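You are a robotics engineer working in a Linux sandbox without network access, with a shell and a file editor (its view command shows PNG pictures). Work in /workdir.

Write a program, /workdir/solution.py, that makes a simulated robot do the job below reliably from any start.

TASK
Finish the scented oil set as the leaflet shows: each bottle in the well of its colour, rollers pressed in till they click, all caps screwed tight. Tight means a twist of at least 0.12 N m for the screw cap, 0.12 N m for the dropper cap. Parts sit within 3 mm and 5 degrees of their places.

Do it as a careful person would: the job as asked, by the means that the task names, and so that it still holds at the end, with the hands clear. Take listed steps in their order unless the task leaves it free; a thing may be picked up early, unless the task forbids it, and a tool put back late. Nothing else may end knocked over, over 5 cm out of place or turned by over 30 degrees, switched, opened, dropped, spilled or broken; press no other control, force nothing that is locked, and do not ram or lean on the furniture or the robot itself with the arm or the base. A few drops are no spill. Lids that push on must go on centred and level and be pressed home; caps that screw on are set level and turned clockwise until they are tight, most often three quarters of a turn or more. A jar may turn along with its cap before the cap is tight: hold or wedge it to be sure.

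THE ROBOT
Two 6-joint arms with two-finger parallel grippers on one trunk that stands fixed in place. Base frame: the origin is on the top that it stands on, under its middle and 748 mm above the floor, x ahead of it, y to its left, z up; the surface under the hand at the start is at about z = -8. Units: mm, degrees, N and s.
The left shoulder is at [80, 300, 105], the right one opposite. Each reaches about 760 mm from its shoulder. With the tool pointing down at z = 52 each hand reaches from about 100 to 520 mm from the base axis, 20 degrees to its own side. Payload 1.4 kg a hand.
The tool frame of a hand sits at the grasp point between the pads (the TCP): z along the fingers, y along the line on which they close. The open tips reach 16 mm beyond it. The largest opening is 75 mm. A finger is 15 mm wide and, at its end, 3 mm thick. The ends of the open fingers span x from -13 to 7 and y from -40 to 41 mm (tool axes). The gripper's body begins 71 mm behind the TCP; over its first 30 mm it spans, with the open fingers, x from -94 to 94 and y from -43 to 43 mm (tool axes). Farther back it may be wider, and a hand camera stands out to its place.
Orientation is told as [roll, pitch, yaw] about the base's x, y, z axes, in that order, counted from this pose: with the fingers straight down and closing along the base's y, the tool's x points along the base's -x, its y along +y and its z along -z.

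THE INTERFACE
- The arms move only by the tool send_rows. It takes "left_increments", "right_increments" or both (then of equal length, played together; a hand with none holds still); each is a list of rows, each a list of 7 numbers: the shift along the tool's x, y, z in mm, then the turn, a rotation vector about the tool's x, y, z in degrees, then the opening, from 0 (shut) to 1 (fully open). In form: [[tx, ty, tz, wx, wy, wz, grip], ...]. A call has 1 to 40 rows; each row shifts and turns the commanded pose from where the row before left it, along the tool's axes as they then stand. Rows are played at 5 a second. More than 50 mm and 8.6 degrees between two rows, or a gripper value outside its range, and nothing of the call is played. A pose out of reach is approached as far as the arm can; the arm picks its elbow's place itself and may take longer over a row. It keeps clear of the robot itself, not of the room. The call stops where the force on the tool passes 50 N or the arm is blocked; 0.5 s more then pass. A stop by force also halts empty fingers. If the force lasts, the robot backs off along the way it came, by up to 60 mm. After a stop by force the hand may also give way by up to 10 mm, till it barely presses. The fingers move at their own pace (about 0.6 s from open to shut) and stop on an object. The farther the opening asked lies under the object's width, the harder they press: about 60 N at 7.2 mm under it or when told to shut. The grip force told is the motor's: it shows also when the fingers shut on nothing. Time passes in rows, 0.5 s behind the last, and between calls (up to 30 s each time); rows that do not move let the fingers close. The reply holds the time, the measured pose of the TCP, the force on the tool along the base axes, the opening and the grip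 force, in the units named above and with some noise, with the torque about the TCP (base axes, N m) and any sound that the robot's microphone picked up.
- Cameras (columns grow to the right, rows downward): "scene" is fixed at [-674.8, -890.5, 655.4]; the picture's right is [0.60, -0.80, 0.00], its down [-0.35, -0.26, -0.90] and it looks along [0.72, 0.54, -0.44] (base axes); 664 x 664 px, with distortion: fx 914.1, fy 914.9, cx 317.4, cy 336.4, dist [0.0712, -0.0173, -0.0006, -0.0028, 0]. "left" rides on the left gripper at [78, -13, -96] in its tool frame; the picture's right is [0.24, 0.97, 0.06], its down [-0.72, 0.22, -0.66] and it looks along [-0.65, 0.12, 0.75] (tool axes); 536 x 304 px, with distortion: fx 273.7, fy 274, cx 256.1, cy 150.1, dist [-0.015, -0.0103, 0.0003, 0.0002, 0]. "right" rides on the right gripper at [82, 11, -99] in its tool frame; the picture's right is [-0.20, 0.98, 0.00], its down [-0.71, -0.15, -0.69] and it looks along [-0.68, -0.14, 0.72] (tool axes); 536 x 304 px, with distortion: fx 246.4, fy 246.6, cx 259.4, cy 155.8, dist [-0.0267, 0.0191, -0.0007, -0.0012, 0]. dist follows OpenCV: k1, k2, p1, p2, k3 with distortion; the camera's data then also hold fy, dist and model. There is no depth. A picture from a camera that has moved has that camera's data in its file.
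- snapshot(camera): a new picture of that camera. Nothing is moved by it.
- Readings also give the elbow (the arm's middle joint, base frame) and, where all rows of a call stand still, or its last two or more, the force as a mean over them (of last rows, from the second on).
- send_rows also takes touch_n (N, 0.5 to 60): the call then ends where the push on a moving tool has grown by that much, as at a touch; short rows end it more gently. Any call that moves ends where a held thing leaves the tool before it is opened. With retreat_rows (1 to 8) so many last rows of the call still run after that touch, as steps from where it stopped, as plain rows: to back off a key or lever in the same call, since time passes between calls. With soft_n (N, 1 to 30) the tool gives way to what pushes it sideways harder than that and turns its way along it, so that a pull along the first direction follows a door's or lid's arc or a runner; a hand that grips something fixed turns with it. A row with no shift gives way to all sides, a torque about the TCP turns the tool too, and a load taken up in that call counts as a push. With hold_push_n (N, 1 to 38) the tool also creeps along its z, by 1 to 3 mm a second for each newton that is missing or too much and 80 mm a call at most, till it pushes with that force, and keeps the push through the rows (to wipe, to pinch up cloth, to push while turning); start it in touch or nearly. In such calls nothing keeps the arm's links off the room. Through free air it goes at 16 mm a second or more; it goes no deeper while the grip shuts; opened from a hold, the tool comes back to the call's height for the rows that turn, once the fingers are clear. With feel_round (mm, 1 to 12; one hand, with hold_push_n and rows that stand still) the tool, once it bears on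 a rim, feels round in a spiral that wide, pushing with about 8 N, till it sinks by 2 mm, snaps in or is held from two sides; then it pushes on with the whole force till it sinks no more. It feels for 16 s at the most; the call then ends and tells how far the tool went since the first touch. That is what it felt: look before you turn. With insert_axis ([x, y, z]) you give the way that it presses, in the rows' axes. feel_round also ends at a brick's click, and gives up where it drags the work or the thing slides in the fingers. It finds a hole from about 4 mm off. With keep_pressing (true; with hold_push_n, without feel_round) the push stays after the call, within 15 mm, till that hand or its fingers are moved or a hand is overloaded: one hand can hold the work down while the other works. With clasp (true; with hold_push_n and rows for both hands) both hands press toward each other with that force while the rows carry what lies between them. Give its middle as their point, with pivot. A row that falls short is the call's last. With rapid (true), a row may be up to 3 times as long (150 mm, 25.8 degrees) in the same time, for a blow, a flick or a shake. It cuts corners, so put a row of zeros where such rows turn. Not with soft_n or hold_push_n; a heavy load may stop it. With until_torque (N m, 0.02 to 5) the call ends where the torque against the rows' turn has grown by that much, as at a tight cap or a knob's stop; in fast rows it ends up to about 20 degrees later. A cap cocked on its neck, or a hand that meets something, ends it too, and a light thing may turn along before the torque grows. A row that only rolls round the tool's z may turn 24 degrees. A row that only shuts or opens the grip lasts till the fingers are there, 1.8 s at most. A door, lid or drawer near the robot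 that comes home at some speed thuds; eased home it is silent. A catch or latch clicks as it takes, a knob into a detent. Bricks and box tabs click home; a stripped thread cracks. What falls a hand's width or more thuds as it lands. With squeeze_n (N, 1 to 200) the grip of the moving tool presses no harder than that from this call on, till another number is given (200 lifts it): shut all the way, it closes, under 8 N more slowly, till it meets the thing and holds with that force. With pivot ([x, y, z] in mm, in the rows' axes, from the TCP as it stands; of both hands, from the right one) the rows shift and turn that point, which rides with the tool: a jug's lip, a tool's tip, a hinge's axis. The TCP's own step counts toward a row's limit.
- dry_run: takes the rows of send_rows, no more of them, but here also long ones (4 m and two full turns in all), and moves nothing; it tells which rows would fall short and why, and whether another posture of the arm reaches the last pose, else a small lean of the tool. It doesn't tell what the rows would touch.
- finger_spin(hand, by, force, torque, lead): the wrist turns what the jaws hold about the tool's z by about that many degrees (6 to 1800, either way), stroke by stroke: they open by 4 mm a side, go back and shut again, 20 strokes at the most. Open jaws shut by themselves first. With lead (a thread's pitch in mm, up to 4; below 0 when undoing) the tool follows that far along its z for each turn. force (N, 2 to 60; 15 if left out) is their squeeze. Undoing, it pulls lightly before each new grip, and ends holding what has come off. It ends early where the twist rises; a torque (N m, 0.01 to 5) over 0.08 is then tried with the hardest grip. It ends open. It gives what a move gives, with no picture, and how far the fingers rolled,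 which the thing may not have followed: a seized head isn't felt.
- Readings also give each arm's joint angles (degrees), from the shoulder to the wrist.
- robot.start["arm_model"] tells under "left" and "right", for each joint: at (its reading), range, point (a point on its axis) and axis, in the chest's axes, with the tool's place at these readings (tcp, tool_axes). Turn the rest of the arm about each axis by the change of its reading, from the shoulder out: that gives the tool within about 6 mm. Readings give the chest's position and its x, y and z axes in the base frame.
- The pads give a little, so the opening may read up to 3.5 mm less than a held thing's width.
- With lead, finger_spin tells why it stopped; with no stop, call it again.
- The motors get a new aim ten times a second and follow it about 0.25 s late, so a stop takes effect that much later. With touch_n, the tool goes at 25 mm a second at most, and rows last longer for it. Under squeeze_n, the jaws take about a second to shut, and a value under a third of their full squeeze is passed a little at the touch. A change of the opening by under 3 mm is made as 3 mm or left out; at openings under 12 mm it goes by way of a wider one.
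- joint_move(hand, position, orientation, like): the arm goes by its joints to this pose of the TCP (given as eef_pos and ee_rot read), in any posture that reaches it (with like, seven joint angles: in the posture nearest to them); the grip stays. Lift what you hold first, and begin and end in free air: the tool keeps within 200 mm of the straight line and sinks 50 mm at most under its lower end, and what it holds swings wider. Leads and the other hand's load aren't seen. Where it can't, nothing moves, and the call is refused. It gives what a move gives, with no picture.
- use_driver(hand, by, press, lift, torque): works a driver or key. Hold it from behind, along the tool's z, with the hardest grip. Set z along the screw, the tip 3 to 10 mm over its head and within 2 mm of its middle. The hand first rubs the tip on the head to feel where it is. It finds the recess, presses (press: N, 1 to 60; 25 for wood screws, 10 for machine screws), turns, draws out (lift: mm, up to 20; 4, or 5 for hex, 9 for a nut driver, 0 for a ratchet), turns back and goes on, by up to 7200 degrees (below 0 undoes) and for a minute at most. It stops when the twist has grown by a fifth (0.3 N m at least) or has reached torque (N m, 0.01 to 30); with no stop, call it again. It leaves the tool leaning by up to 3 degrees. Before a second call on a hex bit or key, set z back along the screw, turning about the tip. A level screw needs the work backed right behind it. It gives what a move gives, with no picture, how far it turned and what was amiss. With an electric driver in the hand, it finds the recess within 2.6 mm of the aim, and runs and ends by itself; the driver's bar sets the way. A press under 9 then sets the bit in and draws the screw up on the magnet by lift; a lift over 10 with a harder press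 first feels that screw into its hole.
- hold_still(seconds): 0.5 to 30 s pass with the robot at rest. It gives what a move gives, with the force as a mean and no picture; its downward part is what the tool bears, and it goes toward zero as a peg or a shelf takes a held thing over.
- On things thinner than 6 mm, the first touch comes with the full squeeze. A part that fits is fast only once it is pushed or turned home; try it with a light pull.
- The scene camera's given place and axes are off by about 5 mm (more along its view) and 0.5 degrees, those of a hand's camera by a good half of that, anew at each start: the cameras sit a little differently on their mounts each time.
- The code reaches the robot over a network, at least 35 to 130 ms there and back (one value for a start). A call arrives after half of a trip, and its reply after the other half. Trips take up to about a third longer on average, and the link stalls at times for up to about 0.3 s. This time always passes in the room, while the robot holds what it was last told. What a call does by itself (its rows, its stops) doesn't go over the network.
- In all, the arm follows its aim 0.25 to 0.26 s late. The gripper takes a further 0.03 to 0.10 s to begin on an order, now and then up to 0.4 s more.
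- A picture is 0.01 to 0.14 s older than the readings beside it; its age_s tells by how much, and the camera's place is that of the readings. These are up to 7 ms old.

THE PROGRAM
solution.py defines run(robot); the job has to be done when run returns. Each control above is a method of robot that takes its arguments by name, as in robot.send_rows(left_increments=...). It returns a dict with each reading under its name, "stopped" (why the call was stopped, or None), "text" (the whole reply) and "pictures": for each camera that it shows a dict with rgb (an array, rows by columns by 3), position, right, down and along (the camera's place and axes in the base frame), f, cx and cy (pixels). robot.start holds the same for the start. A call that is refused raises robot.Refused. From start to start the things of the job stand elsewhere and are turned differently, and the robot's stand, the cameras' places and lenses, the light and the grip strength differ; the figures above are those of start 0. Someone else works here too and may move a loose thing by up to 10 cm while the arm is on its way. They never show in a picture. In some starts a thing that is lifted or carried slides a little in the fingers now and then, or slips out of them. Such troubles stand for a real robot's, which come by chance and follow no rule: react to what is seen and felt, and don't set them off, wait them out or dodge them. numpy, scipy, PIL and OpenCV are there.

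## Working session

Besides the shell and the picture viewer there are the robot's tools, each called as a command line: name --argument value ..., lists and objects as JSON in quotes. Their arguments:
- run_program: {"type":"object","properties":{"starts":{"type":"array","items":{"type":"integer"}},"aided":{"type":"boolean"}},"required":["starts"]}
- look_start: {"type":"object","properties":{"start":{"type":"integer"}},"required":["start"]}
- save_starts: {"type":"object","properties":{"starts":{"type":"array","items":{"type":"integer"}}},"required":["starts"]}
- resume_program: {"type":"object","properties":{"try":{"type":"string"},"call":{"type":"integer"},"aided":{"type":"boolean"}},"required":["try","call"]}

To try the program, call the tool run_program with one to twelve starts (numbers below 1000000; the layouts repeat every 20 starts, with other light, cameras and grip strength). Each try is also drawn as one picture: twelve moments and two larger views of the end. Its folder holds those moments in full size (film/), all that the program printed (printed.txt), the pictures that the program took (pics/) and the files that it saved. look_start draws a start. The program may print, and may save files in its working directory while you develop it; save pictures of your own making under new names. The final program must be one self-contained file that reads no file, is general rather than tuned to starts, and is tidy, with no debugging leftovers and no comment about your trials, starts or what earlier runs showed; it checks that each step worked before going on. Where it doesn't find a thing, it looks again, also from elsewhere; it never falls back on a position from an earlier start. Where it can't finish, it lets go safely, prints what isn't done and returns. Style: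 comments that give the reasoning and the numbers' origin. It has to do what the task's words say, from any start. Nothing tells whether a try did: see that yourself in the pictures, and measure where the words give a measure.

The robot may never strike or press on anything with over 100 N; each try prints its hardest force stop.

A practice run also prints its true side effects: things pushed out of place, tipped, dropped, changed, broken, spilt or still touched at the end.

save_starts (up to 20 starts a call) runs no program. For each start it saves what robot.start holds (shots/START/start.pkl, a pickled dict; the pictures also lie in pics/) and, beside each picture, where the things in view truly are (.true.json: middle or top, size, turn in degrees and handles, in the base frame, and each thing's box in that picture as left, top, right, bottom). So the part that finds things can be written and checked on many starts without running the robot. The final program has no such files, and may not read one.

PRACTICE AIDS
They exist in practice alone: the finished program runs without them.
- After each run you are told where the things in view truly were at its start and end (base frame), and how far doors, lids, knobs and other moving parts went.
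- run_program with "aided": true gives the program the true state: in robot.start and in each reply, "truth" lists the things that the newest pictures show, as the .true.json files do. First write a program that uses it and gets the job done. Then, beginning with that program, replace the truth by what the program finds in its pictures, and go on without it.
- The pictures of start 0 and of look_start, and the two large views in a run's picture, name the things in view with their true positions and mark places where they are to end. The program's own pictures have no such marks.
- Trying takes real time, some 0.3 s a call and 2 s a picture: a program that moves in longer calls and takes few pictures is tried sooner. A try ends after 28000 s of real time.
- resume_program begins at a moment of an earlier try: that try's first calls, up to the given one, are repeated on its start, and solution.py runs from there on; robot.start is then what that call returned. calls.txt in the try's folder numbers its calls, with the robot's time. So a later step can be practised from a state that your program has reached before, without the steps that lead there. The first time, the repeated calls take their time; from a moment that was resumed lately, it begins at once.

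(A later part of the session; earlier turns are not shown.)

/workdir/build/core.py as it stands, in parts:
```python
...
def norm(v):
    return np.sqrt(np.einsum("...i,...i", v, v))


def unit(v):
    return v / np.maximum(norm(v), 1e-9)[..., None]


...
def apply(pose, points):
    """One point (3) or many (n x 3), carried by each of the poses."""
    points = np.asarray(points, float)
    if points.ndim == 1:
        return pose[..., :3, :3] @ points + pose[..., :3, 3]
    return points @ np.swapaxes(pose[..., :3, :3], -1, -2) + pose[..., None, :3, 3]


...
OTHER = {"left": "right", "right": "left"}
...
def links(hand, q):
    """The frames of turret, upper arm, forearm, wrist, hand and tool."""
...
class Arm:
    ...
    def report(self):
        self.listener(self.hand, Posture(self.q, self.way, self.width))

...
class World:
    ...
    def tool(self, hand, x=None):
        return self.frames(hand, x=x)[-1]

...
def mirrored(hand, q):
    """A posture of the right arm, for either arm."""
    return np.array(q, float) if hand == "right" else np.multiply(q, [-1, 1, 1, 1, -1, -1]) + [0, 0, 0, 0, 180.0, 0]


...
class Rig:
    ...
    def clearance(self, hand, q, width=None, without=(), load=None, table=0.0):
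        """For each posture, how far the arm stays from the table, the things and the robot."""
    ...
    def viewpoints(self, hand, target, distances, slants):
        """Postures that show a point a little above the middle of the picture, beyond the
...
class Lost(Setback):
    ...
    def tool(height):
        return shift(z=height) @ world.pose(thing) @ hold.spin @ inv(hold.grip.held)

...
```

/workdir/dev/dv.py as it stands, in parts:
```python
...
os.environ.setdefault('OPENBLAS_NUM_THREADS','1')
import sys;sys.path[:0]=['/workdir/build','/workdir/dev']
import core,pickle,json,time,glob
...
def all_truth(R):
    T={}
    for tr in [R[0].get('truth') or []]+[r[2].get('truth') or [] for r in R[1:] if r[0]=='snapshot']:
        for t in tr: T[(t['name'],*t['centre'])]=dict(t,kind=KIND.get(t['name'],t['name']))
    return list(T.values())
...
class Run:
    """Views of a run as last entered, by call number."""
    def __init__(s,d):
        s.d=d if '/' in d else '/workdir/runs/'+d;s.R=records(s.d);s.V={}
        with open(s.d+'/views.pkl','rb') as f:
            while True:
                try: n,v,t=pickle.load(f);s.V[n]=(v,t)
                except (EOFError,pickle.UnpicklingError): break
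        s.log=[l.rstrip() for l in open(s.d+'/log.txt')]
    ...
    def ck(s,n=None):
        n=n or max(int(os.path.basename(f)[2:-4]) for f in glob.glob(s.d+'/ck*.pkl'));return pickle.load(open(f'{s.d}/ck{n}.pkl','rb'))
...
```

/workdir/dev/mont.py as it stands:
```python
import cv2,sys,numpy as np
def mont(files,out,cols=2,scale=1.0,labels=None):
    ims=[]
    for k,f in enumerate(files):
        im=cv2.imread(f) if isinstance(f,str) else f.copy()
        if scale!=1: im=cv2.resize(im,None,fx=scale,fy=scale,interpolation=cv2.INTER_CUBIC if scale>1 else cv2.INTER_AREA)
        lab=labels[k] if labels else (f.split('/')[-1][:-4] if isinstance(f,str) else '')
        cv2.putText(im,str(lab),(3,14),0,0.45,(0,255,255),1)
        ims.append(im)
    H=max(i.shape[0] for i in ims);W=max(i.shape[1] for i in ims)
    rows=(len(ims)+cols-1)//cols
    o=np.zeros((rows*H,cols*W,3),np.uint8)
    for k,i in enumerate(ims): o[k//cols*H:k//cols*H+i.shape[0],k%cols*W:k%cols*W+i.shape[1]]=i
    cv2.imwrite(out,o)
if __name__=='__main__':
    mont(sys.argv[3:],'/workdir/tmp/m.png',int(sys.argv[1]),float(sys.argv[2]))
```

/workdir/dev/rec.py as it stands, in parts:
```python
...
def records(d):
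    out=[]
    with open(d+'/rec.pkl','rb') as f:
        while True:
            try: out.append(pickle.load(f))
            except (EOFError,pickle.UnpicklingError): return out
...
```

```bash
cd /workdir && cat > dev/tr <<'E'
#!/usr/bin/env python3
"""tr RUN kind [from]: where such things truly were seen, by call"""
import sys;sys.path[:0]=['/workdir/build','/workdir/dev']
from dv import *
R=records('/workdir/runs/'+sys.argv[1]);S={}
for n,r in enumerate(R):
    if n and r[0]=='snapshot':
        for t in r[2].get('truth') or []:
            if sys.argv[2] in t['name']:
                k=next((k for k in S if norm(np.subtract(k,t['centre']))<4),tuple(t['centre']));S.setdefault(k,[]).append((n,t.get('tilt')))
print('; '.join(f"{v[0][0]}-{v[-1][0]}x{len(v)} {np.array(k).astype(int).tolist()} t{v[-1][1]}".replace(', ',',') for k,v in S.items() if v[-1][0]>=int((sys.argv+['0'])[3])))
E
chmod +x dev/tr; for s in 0 5 16; do dev/tr 026_start$s roller 460; grep -E " plan | SETBACK" runs/026_start$s/log.txt | awk '$1>460' | sed -E 's/ +/ /g' | cut -c1-130 | uniq -f1 | head -16; done
```

```text
4-682x204 [221,-379,-1] t90; 34-479x62 [193,-249,-1] t90; 438-2847x1031 [297,-25,68] t0; 486-486x1 [370,-90,12] t91; 488-488x1 [372,-92,3] t91; 510-510x1 [373,-96,-1] t90; 522-523x2 [268,-137,88] t0; 527-529x2 [268,-137,80] t30; 549-2828x554 [320,-165,1] t134; 690-847x2 [190,60,12] t132; 692-692x1 [190,62,5] t91; 710-827x53 [189,61,-1] t90; 840-840x1 [162,93,14] t90; 857-997x64 [104,61,-1] t90; 1005-1005x1 [162,1,12] t90; 1014-1016x2 [162,-8,1] t126; 1051-1061x3 [159,-71,-29] t176; 1055-1059x3 [154,-71,-30] t175; 1063-1073x3 [162,-61,-28] t175; 1065-1069x3 [168,-59,-30] t178; 1075-1081x3 [175,-50,-30] t175; 1079-1083x2 [176,-46,-27] t178; 1085-1091x4 [180,-36,-27] t176; 1095-1107x5 [190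,-25,-29] t178; 1099-1099x1 [193,-31,-30] t177; 1105-1105x1 [190,-33,-28] t175; 1109-1109x1 [185,-14,-30] t177; 1111-1111x1 [183,-17,-28] t176; 1113-1117x2 [184,-7,-29] t178; 1115-1119x2 [183,-3,-29] t177; 1121-1131x3 [179,2,-28] t178; 1123-1123x1 [176,5,-29] t178; 1127-1127x1 [183,3,-28] t178; 1129-1129x1 [177,10,-29] t179; 1133-1133x1 [163,12,-30] t179; 1135-1135x1 [154,14,-27] t176; 1137-1137x1 [157,16,-29] t178; 1141-1141x1 [98,3,-29] t175; 1143-1145x2 [102,-2,-29] t176; 1147-1147x1 [99,-8,-29] t176; 1151-1151x1 [141,97,-33] t145; 1153-1153x1 [158,162,-33] t146; 1155-1155x1 [181,253,-33] t146; 1157-1157x1 [199,325,-33] t146; 1159-1159x1 [212,376,-33] t146; 1161-1161x1 [248,522,-33] t146; 1165-1165x1 [157,564,-33] t146; 1167-1167x1 [172,560,-33] t146; 1169-1169x1 [224,547,-33] t146; 1173-1173x1 [258,528,-30] t178; 1175-1175x1 [261,531,-32] t174; 1177-1177x1 [119,560,-33] t148; 1181-1181x1 [240,523,-17] t1; 1183-1185x2 [235,524,-19] t4; 1187-1187x1 [232,529,-18] t4; 1189-1189x1 [228,530,-20] t3; 1191-1201x5 [217,533,-20] t3; 1195-1195x1 [219,535,-17] t2; 1203-1205x2 [210,543,-17] t3; 1207-1207x1 [206,549,-18] t1; 1209-1209x1 [204,545,-20] t4; 1213-1213x1 [202,560,-18] t1; 1215-1227x4 [197,572,-18] t5; 1217-1243x5 [201,570,-18] t4; 1231-1233x2 [201,566,-20] t4; 1235-1241x3 [199,557,-17] t1; 1237-1237x1 [197,553,-18] t4; 1245-1247x2 [207,573,-19] t3; 1249-1249x1 [205,567,-19] t1; 1251-1251x1 [212,573,-19] t4; 1253-1253x1 [217,566,-18] t3; 1255-1255x1 [224,569,-18] t2; 1257-1257x1 [230,562,-17] t2; 1259-1259x1 [236,564,-19] t1; 1261-1261x1 [246,560,-19] t1; 1263-1263x1 [263,559,-18] t5; 1265-1267x2 [269,556,-20] t3; 1271-1271x1 [281,553,-18] t4; 1273-1281x2 [295,546,-18] t3; 1275-1279x3 [291,550,-19] t4; 1283-1283x1 [310,535,-20] t2; 1285-1285x1 [313,532,-18] t2; 1288-1298x3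 [339,485,-17] t2; 1290-1296x3 [340,477,-18] t1; 1300-1300x1 [333,468,-19] t4; 1302-1302x1 [332,464,-17] t5; 1304-1308x2 [335,456,-18] t2; 1306-1306x1 [334,452,-19] t4; 1310-1310x1 [341,463,-18] t5; 1312-1314x2 [339,459,-18] t5; 1316-1316x1 [338,453,-18] t0; 1320-1320x1 [327,438,-18] t4; 1322-1326x2 [323,430,-20] t2; 1324-1494x3 [323,427,-17] t1; 1330-1466x3 [316,421,-17] t1; 1332-1332x1 [301,417,-18] t2; 1334-1334x1 [288,411,-18] t2; 1336-1340x3 [279,408,-18] t1; 1342-1342x1 [282,411,-18] t5; 1344-1348x3 [274,407,-18] t3; 1350-1350x1 [268,409,-19] t1; 1352-1358x2 [258,410,-20] t1; 1354-1366x2 [248,409,-18] t4; 1356-1356x1 [265,403,-19] t3; 1362-1362x1 [252,421,-17] t3; 1364-1364x1 [252,414,-18] t2; 1368-1372x2 [239,428,-20] t2; 1370-1370x1 [235,428,-18] t2; 1374-1374x1 [245,442,-20] t2; 1378-1378x1 [248,464,-18] t3; 1380-1380x1 [252,471,-19] t2; 1382-1382x1 [258,473,-20] t2; 1384-1384x1 [262,472,-20] t2; 1386-1386x1 [263,479,-17] t4; 1388-1388x1 [264,495,-19] t1; 1392-1392x1 [261,489,-19] t4; 1394-1396x2 [268,491,-20] t1; 1398-1398x1 [271,494,-19] t4; 1402-1402x1 [354,490,-19] t5; 1404-1404x1 [375,468,-18] t5; 1406-1406x1 [379,462,-18] t5; 1408-1412x3 [383,456,-17] t3; 1416-1416x1 [385,460,-17] t4; 1418-1418x1 [374,433,-18] t2; 1420-1428x3 [369,427,-18] t4; 1422-1424x2 [370,433,-18] t2; 1430-1432x2 [360,416,-20] t5; 1434-1434x1 [355,415,-19] t4; 1436-1438x2 [344,408,-19] t2; 1440-1446x4 [335,404,-18] t3; 1450-1450x1 [334,415,-18] t2; 1452-1462x4 [328,416,-18] t2; 1454-1474x2 [317,416,-18] t5; 1460-1472x2 [321,417,-20] t4; 1468-1470x2 [313,425,-18] t4; 1476-1476x1 [307,423,-18] t0; 1478-1478x1 [302,421,-19] t4; 1480-1480x1 [309,413,-18] t3; 1482-1482x1 [313,404,-18] t4; 1484-1484x1 [323,394,-18] t1; 1486-1486x1 [320,402,-18] t3; 1488-1488x1 [319,410,-18] t2; 1490-1490x1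 [320,424,-19] t4; 1492-1492x1 [324,419,-18] t3; 1496-1496x1 [331,435,-18] t5; 1500-1500x1 [346,441,-19] t3; 1502-1502x1 [353,450,-20] t3; 1506-1506x1 [363,447,-19] t5; 1508-1510x2 [374,446,-17] t4; 1514-1518x2 [402,456,-18] t4; 1516-1516x1 [407,460,-18] t1; 1520-1520x1 [408,456,-19] t4; 1522-1522x1 [412,456,-18] t3; 1524-1530x2 [424,450,-17] t5; 1526-1528x2 [424,446,-18] t3; 1532-1532x1 [427,443,-18] t3; 1534-1668x2 [431,442,-20] t1; 1536-1536x1 [438,436,-17] t4; 1538-1538x1 [441,426,-18] t3; 1540-1554x4 [448,421,-18] t3; 1542-1548x3 [445,424,-17] t2; 1546-1546x1 [444,420,-19] t4; 1558-1568x5 [448,404,-19] t2; 1564-1564x1 [450,408,-18] t2; 1570-1570x1 [450,396,-18] t3; 1572-1580x4 [449,386,-17] t1; 1576-1584x3 [442,382,-19] t5; 1586-1799x2 [436,376,-18] t5; 1588-1588x1 [428,359,-20] t3; 1590-1598x3 [429,363,-20] t2; 1594-1594x1 [433,363,-19] t5; 1596-1801x2 [442,369,-17] t1; 1600-1600x1 [422,361,-18] t1; 1602-1602x1 [419,357,-19] t3; 1604-1604x1 [410,360,-19] t5; 1608-1612x2 [414,365,-18] t5; 1610-1610x1 [417,362,-17] t5; 1614-1614x1 [419,367,-20] t5; 1616-1618x2 [416,372,-18] t3; 1622-1771x3 [404,388,-19] t1; 1628-1628x1 [403,405,-18] t3; 1630-1630x1 [399,418,-18] t1; 1632-1632x1 [397,409,-18] t5; 1634-1634x1 [406,420,-18] t4; 1636-1644x3 [410,434,-17] t3; 1640-1640x1 [406,439,-18] t4; 1646-1648x2 [406,433,-18] t3; 1650-1650x1 [401,433,-17] t1; 1652-1654x2 [415,435,-18] t2; 1656-1658x2 [423,429,-18] t3; 1660-1666x3 [427,435,-18] t3; 1662-1662x1 [421,433,-17] t2; 1672-1680x3 [451,432,-17] t2; 1676-1676x1 [446,430,-17] t3; 1678-1678x1 [458,430,-20] t4; 1682-1682x1 [462,430,-18] t4; 1684-1688x3 [479,413,-18] t3; 1690-1690x1 [489,406,-18] t3; 1692-1694x2 [495,407,-17] t2; 1696-1700x3 [500,400,-18] t3; 1702-1702x1 [493,392,-17] t3; 1704-1704x1 [502,372,-18] t2; 1706-1706x1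 [498,370,-19] t1; 1708-1708x1 [494,375,-18] t2; 1710-1710x1 [489,370,-19] t2; 1712-1712x1 [477,350,-20] t5; 1714-1714x1 [467,338,-20] t4; 1716-1720x2 [471,349,-20] t2; 1718-1805x2 [480,360,-20] t3; 1724-1732x3 [457,334,-18] t5; 1726-1726x1 [461,332,-17] t2; 1728-1728x1 [463,338,-17] t5; 1734-1734x1 [451,333,-20] t4; 1736-1736x1 [389,351,-19] t4; 1738-1738x1 [385,354,-20] t3; 1740-1740x1 [396,346,-17] t1; 1743-1751x2 [378,366,-18] t2; 1745-1747x2 [379,370,-18] t4; 1749-1749x1 [383,373,-18] t3; 1753-1753x1 [378,356,-18] t4; 1755-1755x1 [381,361,-17] t1; 1757-1757x1 [372,350,-18] t5; 1759-1759x1 [370,354,-19] t3; 1761-1761x1 [374,359,-18] t3; 1763-1763x1 [384,369,-20] t5; 1765-1767x2 [391,376,-18] t3; 1769-1769x1 [398,382,-18] t4; 1775-1787x4 [410,381,-20] t5; 1777-1777x1 [413,382,-17] t3; 1781-1783x2 [407,380,-17] t4; 1789-1791x2 [417,382,-18] t3; 1793-1793x1 [426,378,-17] t3; 1795-1797x2 [431,375,-17] t4; 1803-1803x1 [448,365,-18] t5; 1807-1807x1 [486,356,-18] t4; 1809-1809x1 [492,350,-19] t3; 1811-1813x2 [497,349,-17] t2; 1815-1815x1 [493,334,-18] t3; 1817-1817x1 [497,306,-19] t5; 1819-1819x1 [498,294,-18] t4; 1821-1821x1 [494,284,-17] t4; 1825-1829x3 [482,267,-20] t4; 1833-1833x1 [470,246,-17] t2; 1835-1835x1 [470,238,-18] t2; 1837-1837x1 [463,234,-18] t3; 1839-1839x1 [451,224,-20] t3; 1841-1841x1 [443,222,-18] t1; 1843-1843x1 [437,226,-18] t4; 1847-1849x2 [428,222,-18] t2; 1853-2067x2 [409,217,-18] t1; 1855-1855x1 [402,223,-18] t5; 1857-2057x2 [387,226,-19] t4; 1861-1861x1 [392,241,-18] t3; 1863-1863x1 [381,264,-18] t3; 1865-1869x3 [377,267,-19] t5; 1871-1889x4 [372,285,-20] t5; 1873-1891x3 [372,281,-17] t3; 1875-1875x1 [370,287,-17] t5; 1879-1887x3 [370,292,-18] t2; 1895-1895x1 [390,313,-18] t1; 1897-1899x2 [393,317,-17] t3; 1901-1903x2 [402,326,-18] t4; 1905-1905x1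 [407,328,-19] t2; 1907-1921x7 [426,337,-19] t2; 1919-1931x3 [433,344,-18] t5; 1925-1927x2 [445,345,-18] t1; 1929-1929x1 [437,345,-20] t4; 1933-1933x1 [449,337,-19] t1; 1935-1935x1 [470,332,-18] t2; 1937-1937x1 [479,327,-18] t2; 1939-1939x1 [483,319,-18] t1; 1943-1943x1 [481,312,-17] t5; 1945-1947x2 [485,310,-17] t2; 1949-1949x1 [481,303,-17] t3; 1951-1951x1 [483,289,-19] t2; 1953-1953x1 [489,280,-17] t4; 1955-1955x1 [487,242,-19] t2; 1957-1957x1 [486,228,-20] t5; 1959-1959x1 [487,224,-18] t5; 1961-1961x1 [489,215,-17] t2; 1963-1963x1 [488,207,-18] t3; 1965-1967x2 [485,204,-18] t4; 1969-1973x3 [469,177,-17] t0; 1975-1975x1 [464,175,-17] t1; 1977-1977x1 [458,176,-18] t3; 1979-1983x2 [447,165,-18] t3; 1981-2081x2 [451,170,-19] t4; 1985-1985x1 [433,156,-19] t1; 1989-1989x1 [407,140,-18] t5; 1991-1991x1 [409,143,-20] t3; 1993-1993x1 [402,139,-18] t2; 1995-1997x2 [391,137,-18] t1; 1999-1999x1 [383,139,-18] t4; 2001-2001x1 [367,133,-19] t4; 2003-2005x2 [358,135,-20] t4; 2007-2261x2 [347,138,-19] t2; 2009-2009x1 [334,141,-20] t1; 2011-2017x3 [327,141,-19] t1; 2013-2013x1 [323,144,-20] t4; 2019-2019x1 [299,158,-18] t4; 2021-2021x1 [313,154,-20] t5; 2023-2023x1 [321,154,-20] t3; 2025-2025x1 [334,138,-17] t3; 2027-2027x1 [334,134,-17] t2; 2029-2031x2 [329,155,-18] t4; 2033-2033x1 [328,160,-18] t3; 2037-2037x1 [331,182,-18] t5; 2039-2039x1 [335,188,-20] t4; 2043-2045x2 [342,209,-18] t5; 2047-2227x2 [342,200,-19] t2; 2049-2049x1 [345,204,-17] t4; 2051-2051x1 [351,209,-18] t4; 2053-2053x1 [361,214,-19] t5; 2059-2059x1 [382,228,-18] t3; 2063-2063x1 [379,219,-20] t5; 2065-2065x1 [395,215,-19] t4; 2069-2071x2 [416,214,-18] t4; 2075-2075x1 [438,185,-18] t1; 2077-2077x1 [445,178,-17] t4; 2079-2079x1 [448,175,-19] t2; 2083-2083x1 [453,161,-18] t3; 2085-2085x1 [454,157,-18] t4; 2087-2087x1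 [453,147,-20] t3; 2089-2097x4 [451,132,-18] t2; 2095-2095x1 [450,136,-18] t4; 2099-2099x1 [449,120,-18] t2; 2101-2101x1 [449,116,-19] t2; 2103-2103x1 [449,112,-18] t2; 2105-2105x1 [448,106,-18] t1; 2109-2109x1 [444,84,-20] t3; 2111-2111x1 [441,80,-19] t1; 2113-2113x1 [436,76,-18] t3; 2115-2115x1 [434,79,-20] t3; 2117-2119x2 [432,73,-20] t2; 2121-2121x1 [420,76,-17] t5; 2123-2127x3 [411,70,-18] t3; 2129-2129x1 [404,70,-18] t2; 2131-2135x3 [399,70,-18] t4; 2137-2137x1 [393,66,-18] t5; 2139-2139x1 [367,66,-20] t4; 2141-2141x1 [345,73,-20] t4; 2143-2143x1 [332,75,-18] t2; 2145-2145x1 [312,85,-17] t2; 2147-2147x1 [306,92,-18] t1; 2149-2149x1 [301,94,-20] t3; 2151-2151x1 [294,97,-17] t3; 2153-2153x1 [282,111,-18] t2; 2155-2155x1 [264,132,-19] t4; 2159-2159x1 [256,150,-19] t1; 2161-2161x1 [260,147,-20] t1; 2163-2280x2 [257,157,-18] t4; 2165-2165x1 [257,164,-20] t3; 2167-2171x2 [253,160,-17] t1; 2173-2175x2 [253,175,-19] t2; 2177-2177x1 [258,174,-18] t4; 2179-2185x3 [265,187,-18] t2; 2183-2492x2 [266,191,-17] t2; 2187-2500x2 [271,193,-19] t3; 2189-2189x1 [276,192,-19] t3; 2191-2193x2 [279,197,-20] t2; 2195-2195x1 [292,204,-19] t4; 2197-2197x1 [298,205,-18] t5; 2199-2201x2 [313,210,-18] t2; 2203-2207x3 [304,205,-19] t2; 2209-2211x2 [308,200,-19] t2; 2215-2217x2 [332,196,-18] t4; 2219-2219x1 [322,205,-18] t2; 2221-2221x1 [325,202,-19] t3; 2223-2223x1 [329,201,-18] t5; 2225-2225x1 [334,201,-20] t1; 2229-2233x3 [343,195,-20] t3; 2235-2235x1 [350,193,-17] t5; 2237-2243x3 [357,183,-18] t4; 2241-2241x1 [358,178,-19] t2; 2245-2245x1 [360,171,-18] t2; 2247-2247x1 [365,179,-18] t2; 2249-2249x1 [364,192,-18] t3; 2251-2251x1 [368,189,-18] t4; 2253-2253x1 [371,177,-19] t4; 2255-2255x1 [359,155,-20] t5; 2257-2257x1 [363,159,-20] t5; 2259-2259x1 [355,152,-18] t4; 2263-2263x1 [340,132,-20] t3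; 2265-2267x2 [341,140,-17] t2; 2271-2273x2 [309,124,-18] t1; 2278-2278x1 [264,153,-18] t5; 2282-2282x1 [242,166,-18] t1; 2284-2284x1 [247,168,-20] t4; 2286-2286x1 [241,181,-20] t3; 2288-2482x3 [232,206,-19] t4; 2292-2314x5 [225,232,-18] t2; 2296-2308x3 [219,229,-18] t5; 2298-2298x1 [223,226,-18] t5; 2306-2306x1 [213,222,-20] t2; 2316-2316x1 [232,237,-17] t2; 2318-2835x3 [244,233,-19] t3; 2324-2324x1 [255,227,-18] t5; 2326-2326x1 [267,220,-20] t3; 2328-2328x1 [265,225,-18] t3; 2330-2330x1 [272,215,-18] t3; 2332-2332x1 [274,209,-18] t1; 2334-2334x1 [278,206,-18] t3; 2336-2336x1 [286,196,-19] t4; 2338-2338x1 [289,192,-19] t2; 2340-2344x3 [291,185,-18] t4; 2346-2348x2 [293,179,-18] t5; 2350-2352x2 [291,168,-18] t4; 2354-2354x1 [292,162,-17] t4; 2358-2360x2 [284,142,-18] t5; 2362-2362x1 [284,137,-18] t5; 2364-2364x1 [282,129,-17] t5; 2366-2386x11 [278,124,-18] t4; 2388-2388x1 [263,121,-18] t2; 2390-2392x2 [248,118,-19] t1; 2394-2394x1 [234,114,-20] t4; 2396-2398x2 [220,113,-18] t4; 2402-2402x1 [203,110,-19] t2; 2404-2404x1 [197,107,-19] t2; 2406-2406x1 [190,118,-18] t2; 2410-2412x2 [179,123,-19] t5; 2414-2416x2 [169,128,-20] t2; 2418-2418x1 [170,131,-17] t4; 2420-2420x1 [168,137,-20] t5; 2422-2422x1 [165,156,-19] t4; 2424-2428x2 [166,163,-18] t4; 2426-2450x4 [164,168,-18] t4; 2430-2434x2 [161,166,-20] t2; 2438-2440x2 [160,163,-17] t5; 2442-2444x2 [155,164,-17] t5; 2446-2448x2 [159,171,-17] t3; 2454-2454x1 [177,181,-17] t2; 2456-2456x1 [180,185,-17] t4; 2458-2458x1 [195,194,-18] t4; 2460-2464x3 [204,197,-17] t4; 2466-2468x2 [216,204,-20] t4; 2470-2476x4 [221,206,-18] t1; 2478-2478x1 [225,207,-18] t3; 2484-2484x1 [221,213,-17] t4; 2486-2486x1 [228,213,-19] t4; 2488-2488x1 [238,212,-18] t2; 2490-2490x1 [250,207,-19] t2; 2494-2496x2 [273,189,-18] t4; 2503-2503x1 [270,176,-18] t3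; 2505-2510x2 [261,161,-20] t5; 2512-2512x1 [249,151,-19] t4; 2514-2516x2 [240,149,-18] t3; 2518-2518x1 [243,154,-18] t2; 2520-2520x1 [236,151,-17] t3; 2524-2530x2 [217,159,-18] t1; 2526-2526x1 [230,161,-18] t3; 2528-2528x1 [225,163,-18] t4; 2532-2532x1 [219,163,-18] t2; 2536-2536x1 [194,176,-18] t5; 2538-2538x1 [183,186,-20] t5; 2540-2540x1 [169,196,-18] t1; 2544-2552x4 [161,217,-17] t5; 2546-2546x1 [161,214,-20] t1; 2554-2554x1 [158,222,-18] t2; 2556-2556x1 [152,246,-18] t5; 2558-2558x1 [152,251,-18] t4; 2560-2560x1 [153,262,-20] t4; 2562-2562x1 [152,268,-17] t0; 2564-2564x1 [153,274,-18] t2; 2566-2566x1 [150,282,-17] t5; 2568-2570x2 [153,289,-18] t2; 2572-2572x1 [153,294,-20] t2; 2576-2578x2 [169,333,-19] t2; 2580-2582x2 [169,337,-18] t5; 2584-2586x2 [175,342,-18] t1; 2588-2588x1 [183,349,-18] t3; 2590-2590x1 [190,351,-18] t3; 2592-2594x2 [195,351,-19] t4; 2596-2596x1 [202,355,-18] t5; 2598-2598x1 [209,360,-19] t3; 2600-2602x2 [219,366,-19] t4; 2604-2604x1 [231,369,-18] t2; 2606-2606x1 [240,362,-19] t4; 2608-2608x1 [248,359,-19] t5; 2610-2610x1 [258,358,-20] t3; 2612-2612x1 [268,359,-18] t1; 2614-2614x1 [280,357,-20] t3; 2616-2616x1 [289,355,-17] t1; 2618-2618x1 [293,351,-18] t5; 2620-2624x2 [300,344,-20] t2; 2622-2622x1 [302,347,-17] t1; 2626-2626x1 [308,339,-19] t5; 2628-2628x1 [310,330,-19] t4; 2632-2634x2 [312,327,-17] t1; 2638-2638x1 [317,289,-20] t3; 2640-2642x2 [321,286,-18] t4; 2644-2646x2 [320,281,-18] t4; 2648-2648x1 [319,277,-19] t2; 2650-2652x2 [309,270,-17] t4; 2654-2658x2 [302,263,-19] t3; 2656-2656x1 [301,259,-17] t1; 2660-2660x1 [296,256,-19] t3; 2662-2674x5 [279,252,-18] t1; 2664-2682x4 [269,248,-18] t4; 2676-2676x1 [275,250,-19] t5; 2684-2684x1 [265,253,-18] t5; 2686-2686x1 [270,254,-20] t1; 2688-2688x1 [261,254,-18] t5; 2690-2690x1 [256,254,-18] t5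; 2692-2692x1 [248,255,-19] t5; 2694-2694x1 [230,265,-18] t3; 2696-2720x2 [224,267,-18] t2; 2698-2700x2 [231,259,-17] t2; 2702-2702x1 [228,256,-17] t4; 2704-2716x4 [220,261,-18] t1; 2710-2714x3 [216,266,-20] t5; 2718-2718x1 [219,270,-19] t4; 2724-2728x3 [226,294,-20] t4; 2730-2730x1 [224,296,-17] t3; 2732-2732x1 [226,300,-18] t1; 2734-2734x1 [242,328,-17] t3; 2738-2738x1 [254,337,-19] t2; 2740-2740x1 [257,342,-20] t5; 2744-2744x1 [273,342,-17] t2; 2746-2746x1 [271,347,-18] t3; 2748-2748x1 [301,350,-20] t3; 2750-2750x1 [309,348,-18] t3; 2752-2752x1 [326,347,-20] t2; 2756-2756x1 [350,340,-17] t2; 2758-2758x1 [356,337,-18] t4; 2760-2760x1 [358,331,-17] t4; 2762-2762x1 [362,329,-20] t2; 2764-2764x1 [368,322,-17] t2; 2766-2768x2 [373,317,-20] t4; 2770-2770x1 [376,314,-20] t4; 2772-2774x2 [381,302,-18] t2; 2776-2780x2 [386,301,-17] t2; 2778-2778x1 [385,306,-18] t1; 2782-2786x2 [388,292,-20] t2; 2784-2784x1 [393,295,-19] t5; 2790-2800x6 [386,280,-18] t4; 2802-2804x2 [379,260,-18] t1; 2806-2806x1 [375,259,-20] t1; 2808-2808x1 [368,255,-20] t2; 2810-2810x1 [361,248,-18] t5; 2812-2812x1 [355,242,-19] t4; 2814-2814x1 [344,237,-19] t5; 2816-2816x1 [338,233,-17] t2; 2818-2818x1 [330,228,-20] t3; 2820-2820x1 [316,231,-20] t4; 2822-2822x1 [314,228,-17] t4; 2824-2824x1 [304,232,-18] t4; 2826-2826x1 [294,230,-19] t1; 2828-2828x1 [278,228,-17] t2; 2831-2831x1 [244,243,-18] t4; 2833-2833x1 [239,244,-18] t2; 2837-2837x1 [231,244,-17] t3; 2839-2841x2 [220,256,-19] t3; 2843-2843x1 [212,263,-18] t2; 2845-2845x1 [204,269,-19] t2; 2847-2847x1 [208,269,-20] t5
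472 plan roller [ 183. -249. 7.] 6.62 right lean 180 slack 11 w 20 5.16 5.67 30 [364. -90.]
507 plan roller [360. -90. 7.] 10.84 right lean 58 slack 11 w 14 5.39 5.42 2 mint
555 SETBACK the roller isn't where it was
675 plan roller [ 212. -378. 7.] 1.91 right lean 180 slack 5 w 20 2.6 5.67 27 [178. 64.]
818 plan roller [180. 60. 7.] 9.26 right lean 90 slack 11 w 14 5.67 5.68 3 [150. 94.]
849 SETBACK the right arm was stopped: stopped in row 2 (right hand): the force on the tool passed its limit at 73 N (the readings
989 plan roller [89. 61. 7.] 9.02 right lean 90 slack 11 w 14 5.64 5.68 1 [150. 4.]
1043 SETBACK out of the right arm's reach
1269 SETBACK no roller was found
4-648x198 [147,-155,2] t90; 4-472x135 [92,-447,2] t90; 435-2367x809 [240,8,74] t0; 475-520x11 [89,-452,2] t90; 533-2367x791 [112,237,2] t90; 654-654x1 [126,34,14] t90; 656-658x2 [127,34,7] t87; 680-803x55 [126,29,1] t90; 811-812x2 [235,-54,89] t4; 816-816x1 [239,-55,83] t4; 842-2367x678 [237,-53,74] t0
467 plan roller [ 73. -447. 8.] 9.81 right lean 58 slack 11 w 15 4.75 4.7 2 rose
476 SETBACK the right arm was stopped: right hand out of reach, approached as far as the arm can
482 plan roller [ 74. -447. 8.] 9.08 right lean 52 slack 11 w 15 4.04 5.11 2 rose
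488 SETBACK the right arm was stopped: right hand out of reach, approached as far as the arm can
494 plan roller [ 74. -447. 8.] 8.35 right lean 64 slack 11 w 15 5.05 3.47 2 rose
499 SETBACK the roller isn't where it was
512 plan roller [ 70. -452. 8.] 7.99 right lean 90 slack 11 w 15 5.77 5.51 4 [120. 35.]
525 SETBACK the right arm was stopped: stopped in row 29 (right hand): the held thing left the tool; the commanded pose is now the
639 plan roller [ 134. -158. 8.] 7.43 left lean -120 slack 11 w 15 5.5 5.29 30 [118. 34.]
795 plan roller [120. 30. 8.] 9.53 right lean 58 slack 11 w 15 4.49 4.69 2 rose
987 SETBACK no roller was found
4-621x170 [220,-46,3] t90; 420-1552x400 [292,195,70] t0; 467-1518x4 [294,136,89] t1; 477-486x2 [298,137,92] t18; 519-520x2 [295,139,109] t25; 529-538x2 [282,127,50] t3; 553-579x13 [212,90,3] t90; 584-1552x371 [245,136,3] t90; 635-1419x4 [301,79,87] t1; 638-1423x4 [303,81,79] t12; 690-1288x142 [227,-429,174] t48; 704-704x1 [631,-325,120] t105; 707-918x3 [-62,-181,42] t57; 709-1040x2 [-72,-182,42] t67; 748-856x2 [266,-489,266] t122; 750-750x1 [327,-386,275] t122; 752-752x1 [333,-258,268] t121; 754-754x1 [290,-144,263] t121; 756-756x1 [195,-65,268] t120; 758-758x1 [79,-25,257] t120; 760-760x1 [325,-224,256] t115; 762-762x1 [337,-313,254] t115; 764-764x1 [315,-409,248] t115; 766-766x1 [262,-492,250] t114; 768-768x1 [184,-549,248] t114; 770-770x1 [97,-571,249] t114; 772-880x2 [3,-571,244] t113; 774-774x1 [-86,-526,244] t113; 776-776x1 [-153,-467,243] t113; 780-1002x2 [648,-429,79] t80; 782-782x1 [673,-349,131] t68; 784-1110x2 [620,-386,111] t46; 786-1114x2 [642,-464,136] t83; 798-798x1 [72,-575,44] t67; 800-800x1 [61,-603,37] t57; 818-818x1 [664,-404,122] t85; 820-916x2 [616,-479,189] t83; 858-858x1 [328,-380,271] t122; 860-860x1 [337,-253,267] t121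; 862-862x1 [288,-142,271] t121; 864-864x1 [198,-59,265] t120; 866-866x1 [75,-32,262] t120; 868-868x1 [325,-218,250] t116; 870-870x1 [333,-316,252] t115; 872-872x1 [321,-408,250] t115; 874-874x1 [263,-487,249] t115; 876-876x1 [194,-544,248] t114; 878-878x1 [102,-567,251] t114; 882-882x1 [-83,-530,246] t113; 884-884x1 [-156,-471,243] t113; 886-886x1 [124,-669,40] t66; 888-888x1 [136,-676,41] t57; 914-914x1 [667,-402,126] t86; 920-920x1 [-65,-164,43] t57; 922-922x1 [-61,-166,40] t57; 924-924x1 [-78,-169,42] t67; 960-960x1 [213,-534,267] t122; 962-962x1 [295,-449,270] t122; 964-964x1 [340,-325,270] t121; 966-966x1 [321,-209,267] t121; 968-968x1 [250,-100,270] t121; 970-970x1 [146,-39,263] t120; 972-972x1 [336,-291,250] t115; 974-974x1 [323,-384,249] t115; 976-976x1 [281,-470,251] t115; 978-978x1 [208,-534,248] t114; 980-980x1 [124,-569,252] t114; 982-982x1 [25,-573,244] t114; 984-984x1 [-62,-544,243] t113; 986-986x1 [-136,-485,247] t113; 988-988x1 [-190,-407,239] t113; 990-990x1 [123,-677,41] t66; 992-992x1 [161,-683,35] t102; 994-994x1 [116,-688,34] t86; 996-996x1 [136,-682,42] t57; 998-998x1 [-13,-579,39] t67; 1000-1000x1 [-31,-557,38] t69; 1004-1108x2 [672,-349,127] t68; 1032-1032x1 [662,-399,120] t85; 1034-1034x1 [613,-476,192] t84; 1036-1036x1 [-44,-188,38] t76; 1038-1148x2 [-61,-175,41] t68; 1076-1076x1 [255,-499,267] t122; 1078-1078x1 [323,-394,273] t122; 1080-1080x1 [338,-277,270] t121; 1082-1082x1 [298,-157,267] t121; 1084-1084x1 [209,-71,264] t120; 1086-1086x1 [95,-25,266] t120; 1088-1088x1 [328,-240,242] t115; 1090-1090x1 [335,-334,252] t116; 1092-1092x1 [309,-423,251] t115; 1094-1094x1 [253,-497,252] t114; 1096-1096x1 [173,-553,250] t114; 1098-1098x1 [78,-574,243] t114; 1100-1100x1 [-13,-564,248] t113; 1102-1102x1 [-97,-521,238] t113; 1104-1104x1 [-165,-451,243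] t113; 1106-1106x1 [655,-430,86] t80; 1112-1220x2 [646,-376,128] t68; 1116-1116x1 [41,-204,105] t68; 1142-1142x1 [654,-406,125] t85; 1144-1144x1 [646,-481,137] t83; 1146-1146x1 [-61,-153,43] t57; 1184-1184x1 [259,-495,268] t122; 1186-1186x1 [325,-390,270] t122; 1188-1188x1 [337,-271,266] t121; 1190-1190x1 [292,-151,271] t121; 1192-1192x1 [205,-65,262] t120; 1194-1194x1 [87,-28,265] t120; 1196-1196x1 [328,-230,246] t115; 1198-1198x1 [337,-325,252] t115; 1200-1200x1 [311,-418,252] t115; 1202-1202x1 [256,-494,250] t115; 1204-1204x1 [177,-550,248] t114; 1206-1206x1 [85,-573,246] t114; 1208-1208x1 [-5,-568,248] t113; 1210-1210x1 [-93,-526,244] t113; 1212-1212x1 [-159,-457,241] t113; 1214-1214x1 [656,-435,86] t80; 1216-1216x1 [670,-352,129] t68; 1218-1218x1 [622,-389,108] t46; 1223-1223x1 [-59,-179,45] t56; 1225-1225x1 [-67,-188,40] t56; 1228-1228x1 [66,-569,38] t57; 1240-1240x1 [643,-391,135] t68; 1242-1242x1 [635,-454,120] t83; 1244-1244x1 [615,-429,128] t59; 1292-1292x1 [222,-525,267] t122; 1294-1294x1 [304,-440,269] t122; 1296-1296x1 [338,-319,269] t121; 1298-1298x1 [320,-198,268] t121; 1300-1300x1 [246,-94,266] t120; 1302-1302x1 [134,-38,267] t120; 1308-1407x46 [315,-230,3] t90; 1447-1448x2 [305,85,75] t5; 1452-1452x1 [297,71,86] t7; 1473-1510x16 [223,-39,3] t90; 1523-1523x1 [296,137,80] t2; 1541-1552x5 [297,137,70] t0
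559 SETBACK the roller isn't where it was
581 plan roller [207. 90. 7.] 11.27 left lean -64 slack 11 w 14 5.64 5.89 4 mint
584 SETBACK the roller isn't where it was
611 plan roller [220. -44. 7.] 8.22 right lean -72 slack 11 w 14 3.09 6.43 2 mint
684 SETBACK the right arm was stopped: right hand out of reach, approached as far as the arm can
802 SETBACK no grip on the roller
1303 SETBACK the right arm was stopped: stopped in row 30 (right hand): the held thing left the tool; the commanded pose is now th
1400 plan roller [ 310. -228. 7.] 11.25 right lean -72 slack 11 w 14 5.51 6.43 2 mint
1479 SETBACK the roller isn't where it was
1503 plan roller [219. -39. 7.] 11.49 right lean -72 slack 11 w 14 5.72 6.36 2 rose
1565 SETBACK no grip on the roller
```

```bash
cd /workdir && sed -i "s/int((sys.argv+\['0'\])\[3\])))/int((sys.argv+['0'])[3]))[:900])/" dev/tr && cat > tmp/h1.py <<'E'
import sys;sys.path[:0]=['/workdir/build','/workdir/dev']
from dv import *
rigs=[Run(d).ck(n).rig for d,n in (('026_start3',715),('026_start0',402))]
res=[]
for sw,lift,el,q4,q5,q6 in itertools.product((35,50),(0,15),(95,110),(5,25,45),(90,),(-90,90)):
    q=np.array([sw,lift,el,q4,q5,q6.]);t=links('right',q)[-1]
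    if not 130<t[2,3]<230: continue
    out=[]
    for rig,h in ((rigs[0],'right'),(rigs[1],'left')):
        w=rig.world;o=OTHER[h]
        for k,a in rig.arms.items(): a.q=mirrored(k,q if k==h else [-40,-25,110,70,90,0]);a.width=14;a.report()
        T=w.tool(h);p=apply(T,10*Z);c=rig.clearance(h,rig.arms[h].q[None],table=100)[0]
        Q,eyes=rig.viewpoints(o,p,[160,180,200],[10,25,40,55]);s=np.abs(unit(eyes-p)@T[:3,1]);m=s>.85;Q,eyes=Q[m],eyes[m]
        ok=rig.clearance(o,Q,table=90)>10;d=norm(eyes-p)[ok].round()
        out.append((round(c),*[int((d==x).sum()) for x in (160,180,200)]))
    res.append((sum(x[1]*3+x[2] for x in out),q.astype(int).tolist(),t[:3,3].round().astype(int).tolist(),round(float(t[2,2]),2),out))
for r in sorted(res)[::-1][:8]: print(*r)
E
python3 tmp/h1.py | cut -c1-150
```

```text
  File "/workdir/tmp/h1.py", line 6
    q=np.array([sw,lift,el,q4,q5,q6.]);t=links('right',q)[-1]
                                    ^
SyntaxError: invalid syntax
```

```bash
cd /workdir && ls && wc -l src/*.py && cat build.sh && cat solution.py && ls runs | tail -8
```

```text
build
build.sh
cache
dev
pics
runs
shots
solution.py
src
start0
tmp
    93 src/a_head.py
   206 src/b_arm.py
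   226 src/c_shapes.py
   439 src/d_world.py
   246 src/e_find.py
   263 src/f_rig.py
   209 src/g_survey.py
   125 src/h_plan.py
   235 src/i_skill.py
   113 src/j_fasten.py
   155 src/k_job.py
  2310 total
#!/bin/sh
cd /workdir; cat src/*.py > build/core.py
import sys;sys.path[:0]=['/workdir/build','/workdir/dev']
from go import *
CK=None
def run(robot):
    t=time.time();core.print=lambda *a:core.log('PRINT',*a)
    if CK: r,job=begin(robot,'/workdir/runs/'+CK)
    else: r=begin(robot);job=Job(r)
    job.troubles=(Setback,)
    try: job.work()
    except Setback as e: print(e)
    core.checkpoint(job,'END');print({k:v for k,v in job.todo.items() if v},round(time.time()-t))
023_start0
024_start3
024_start5
025_start5
026_start0
026_start16
026_start3
026_start5
```

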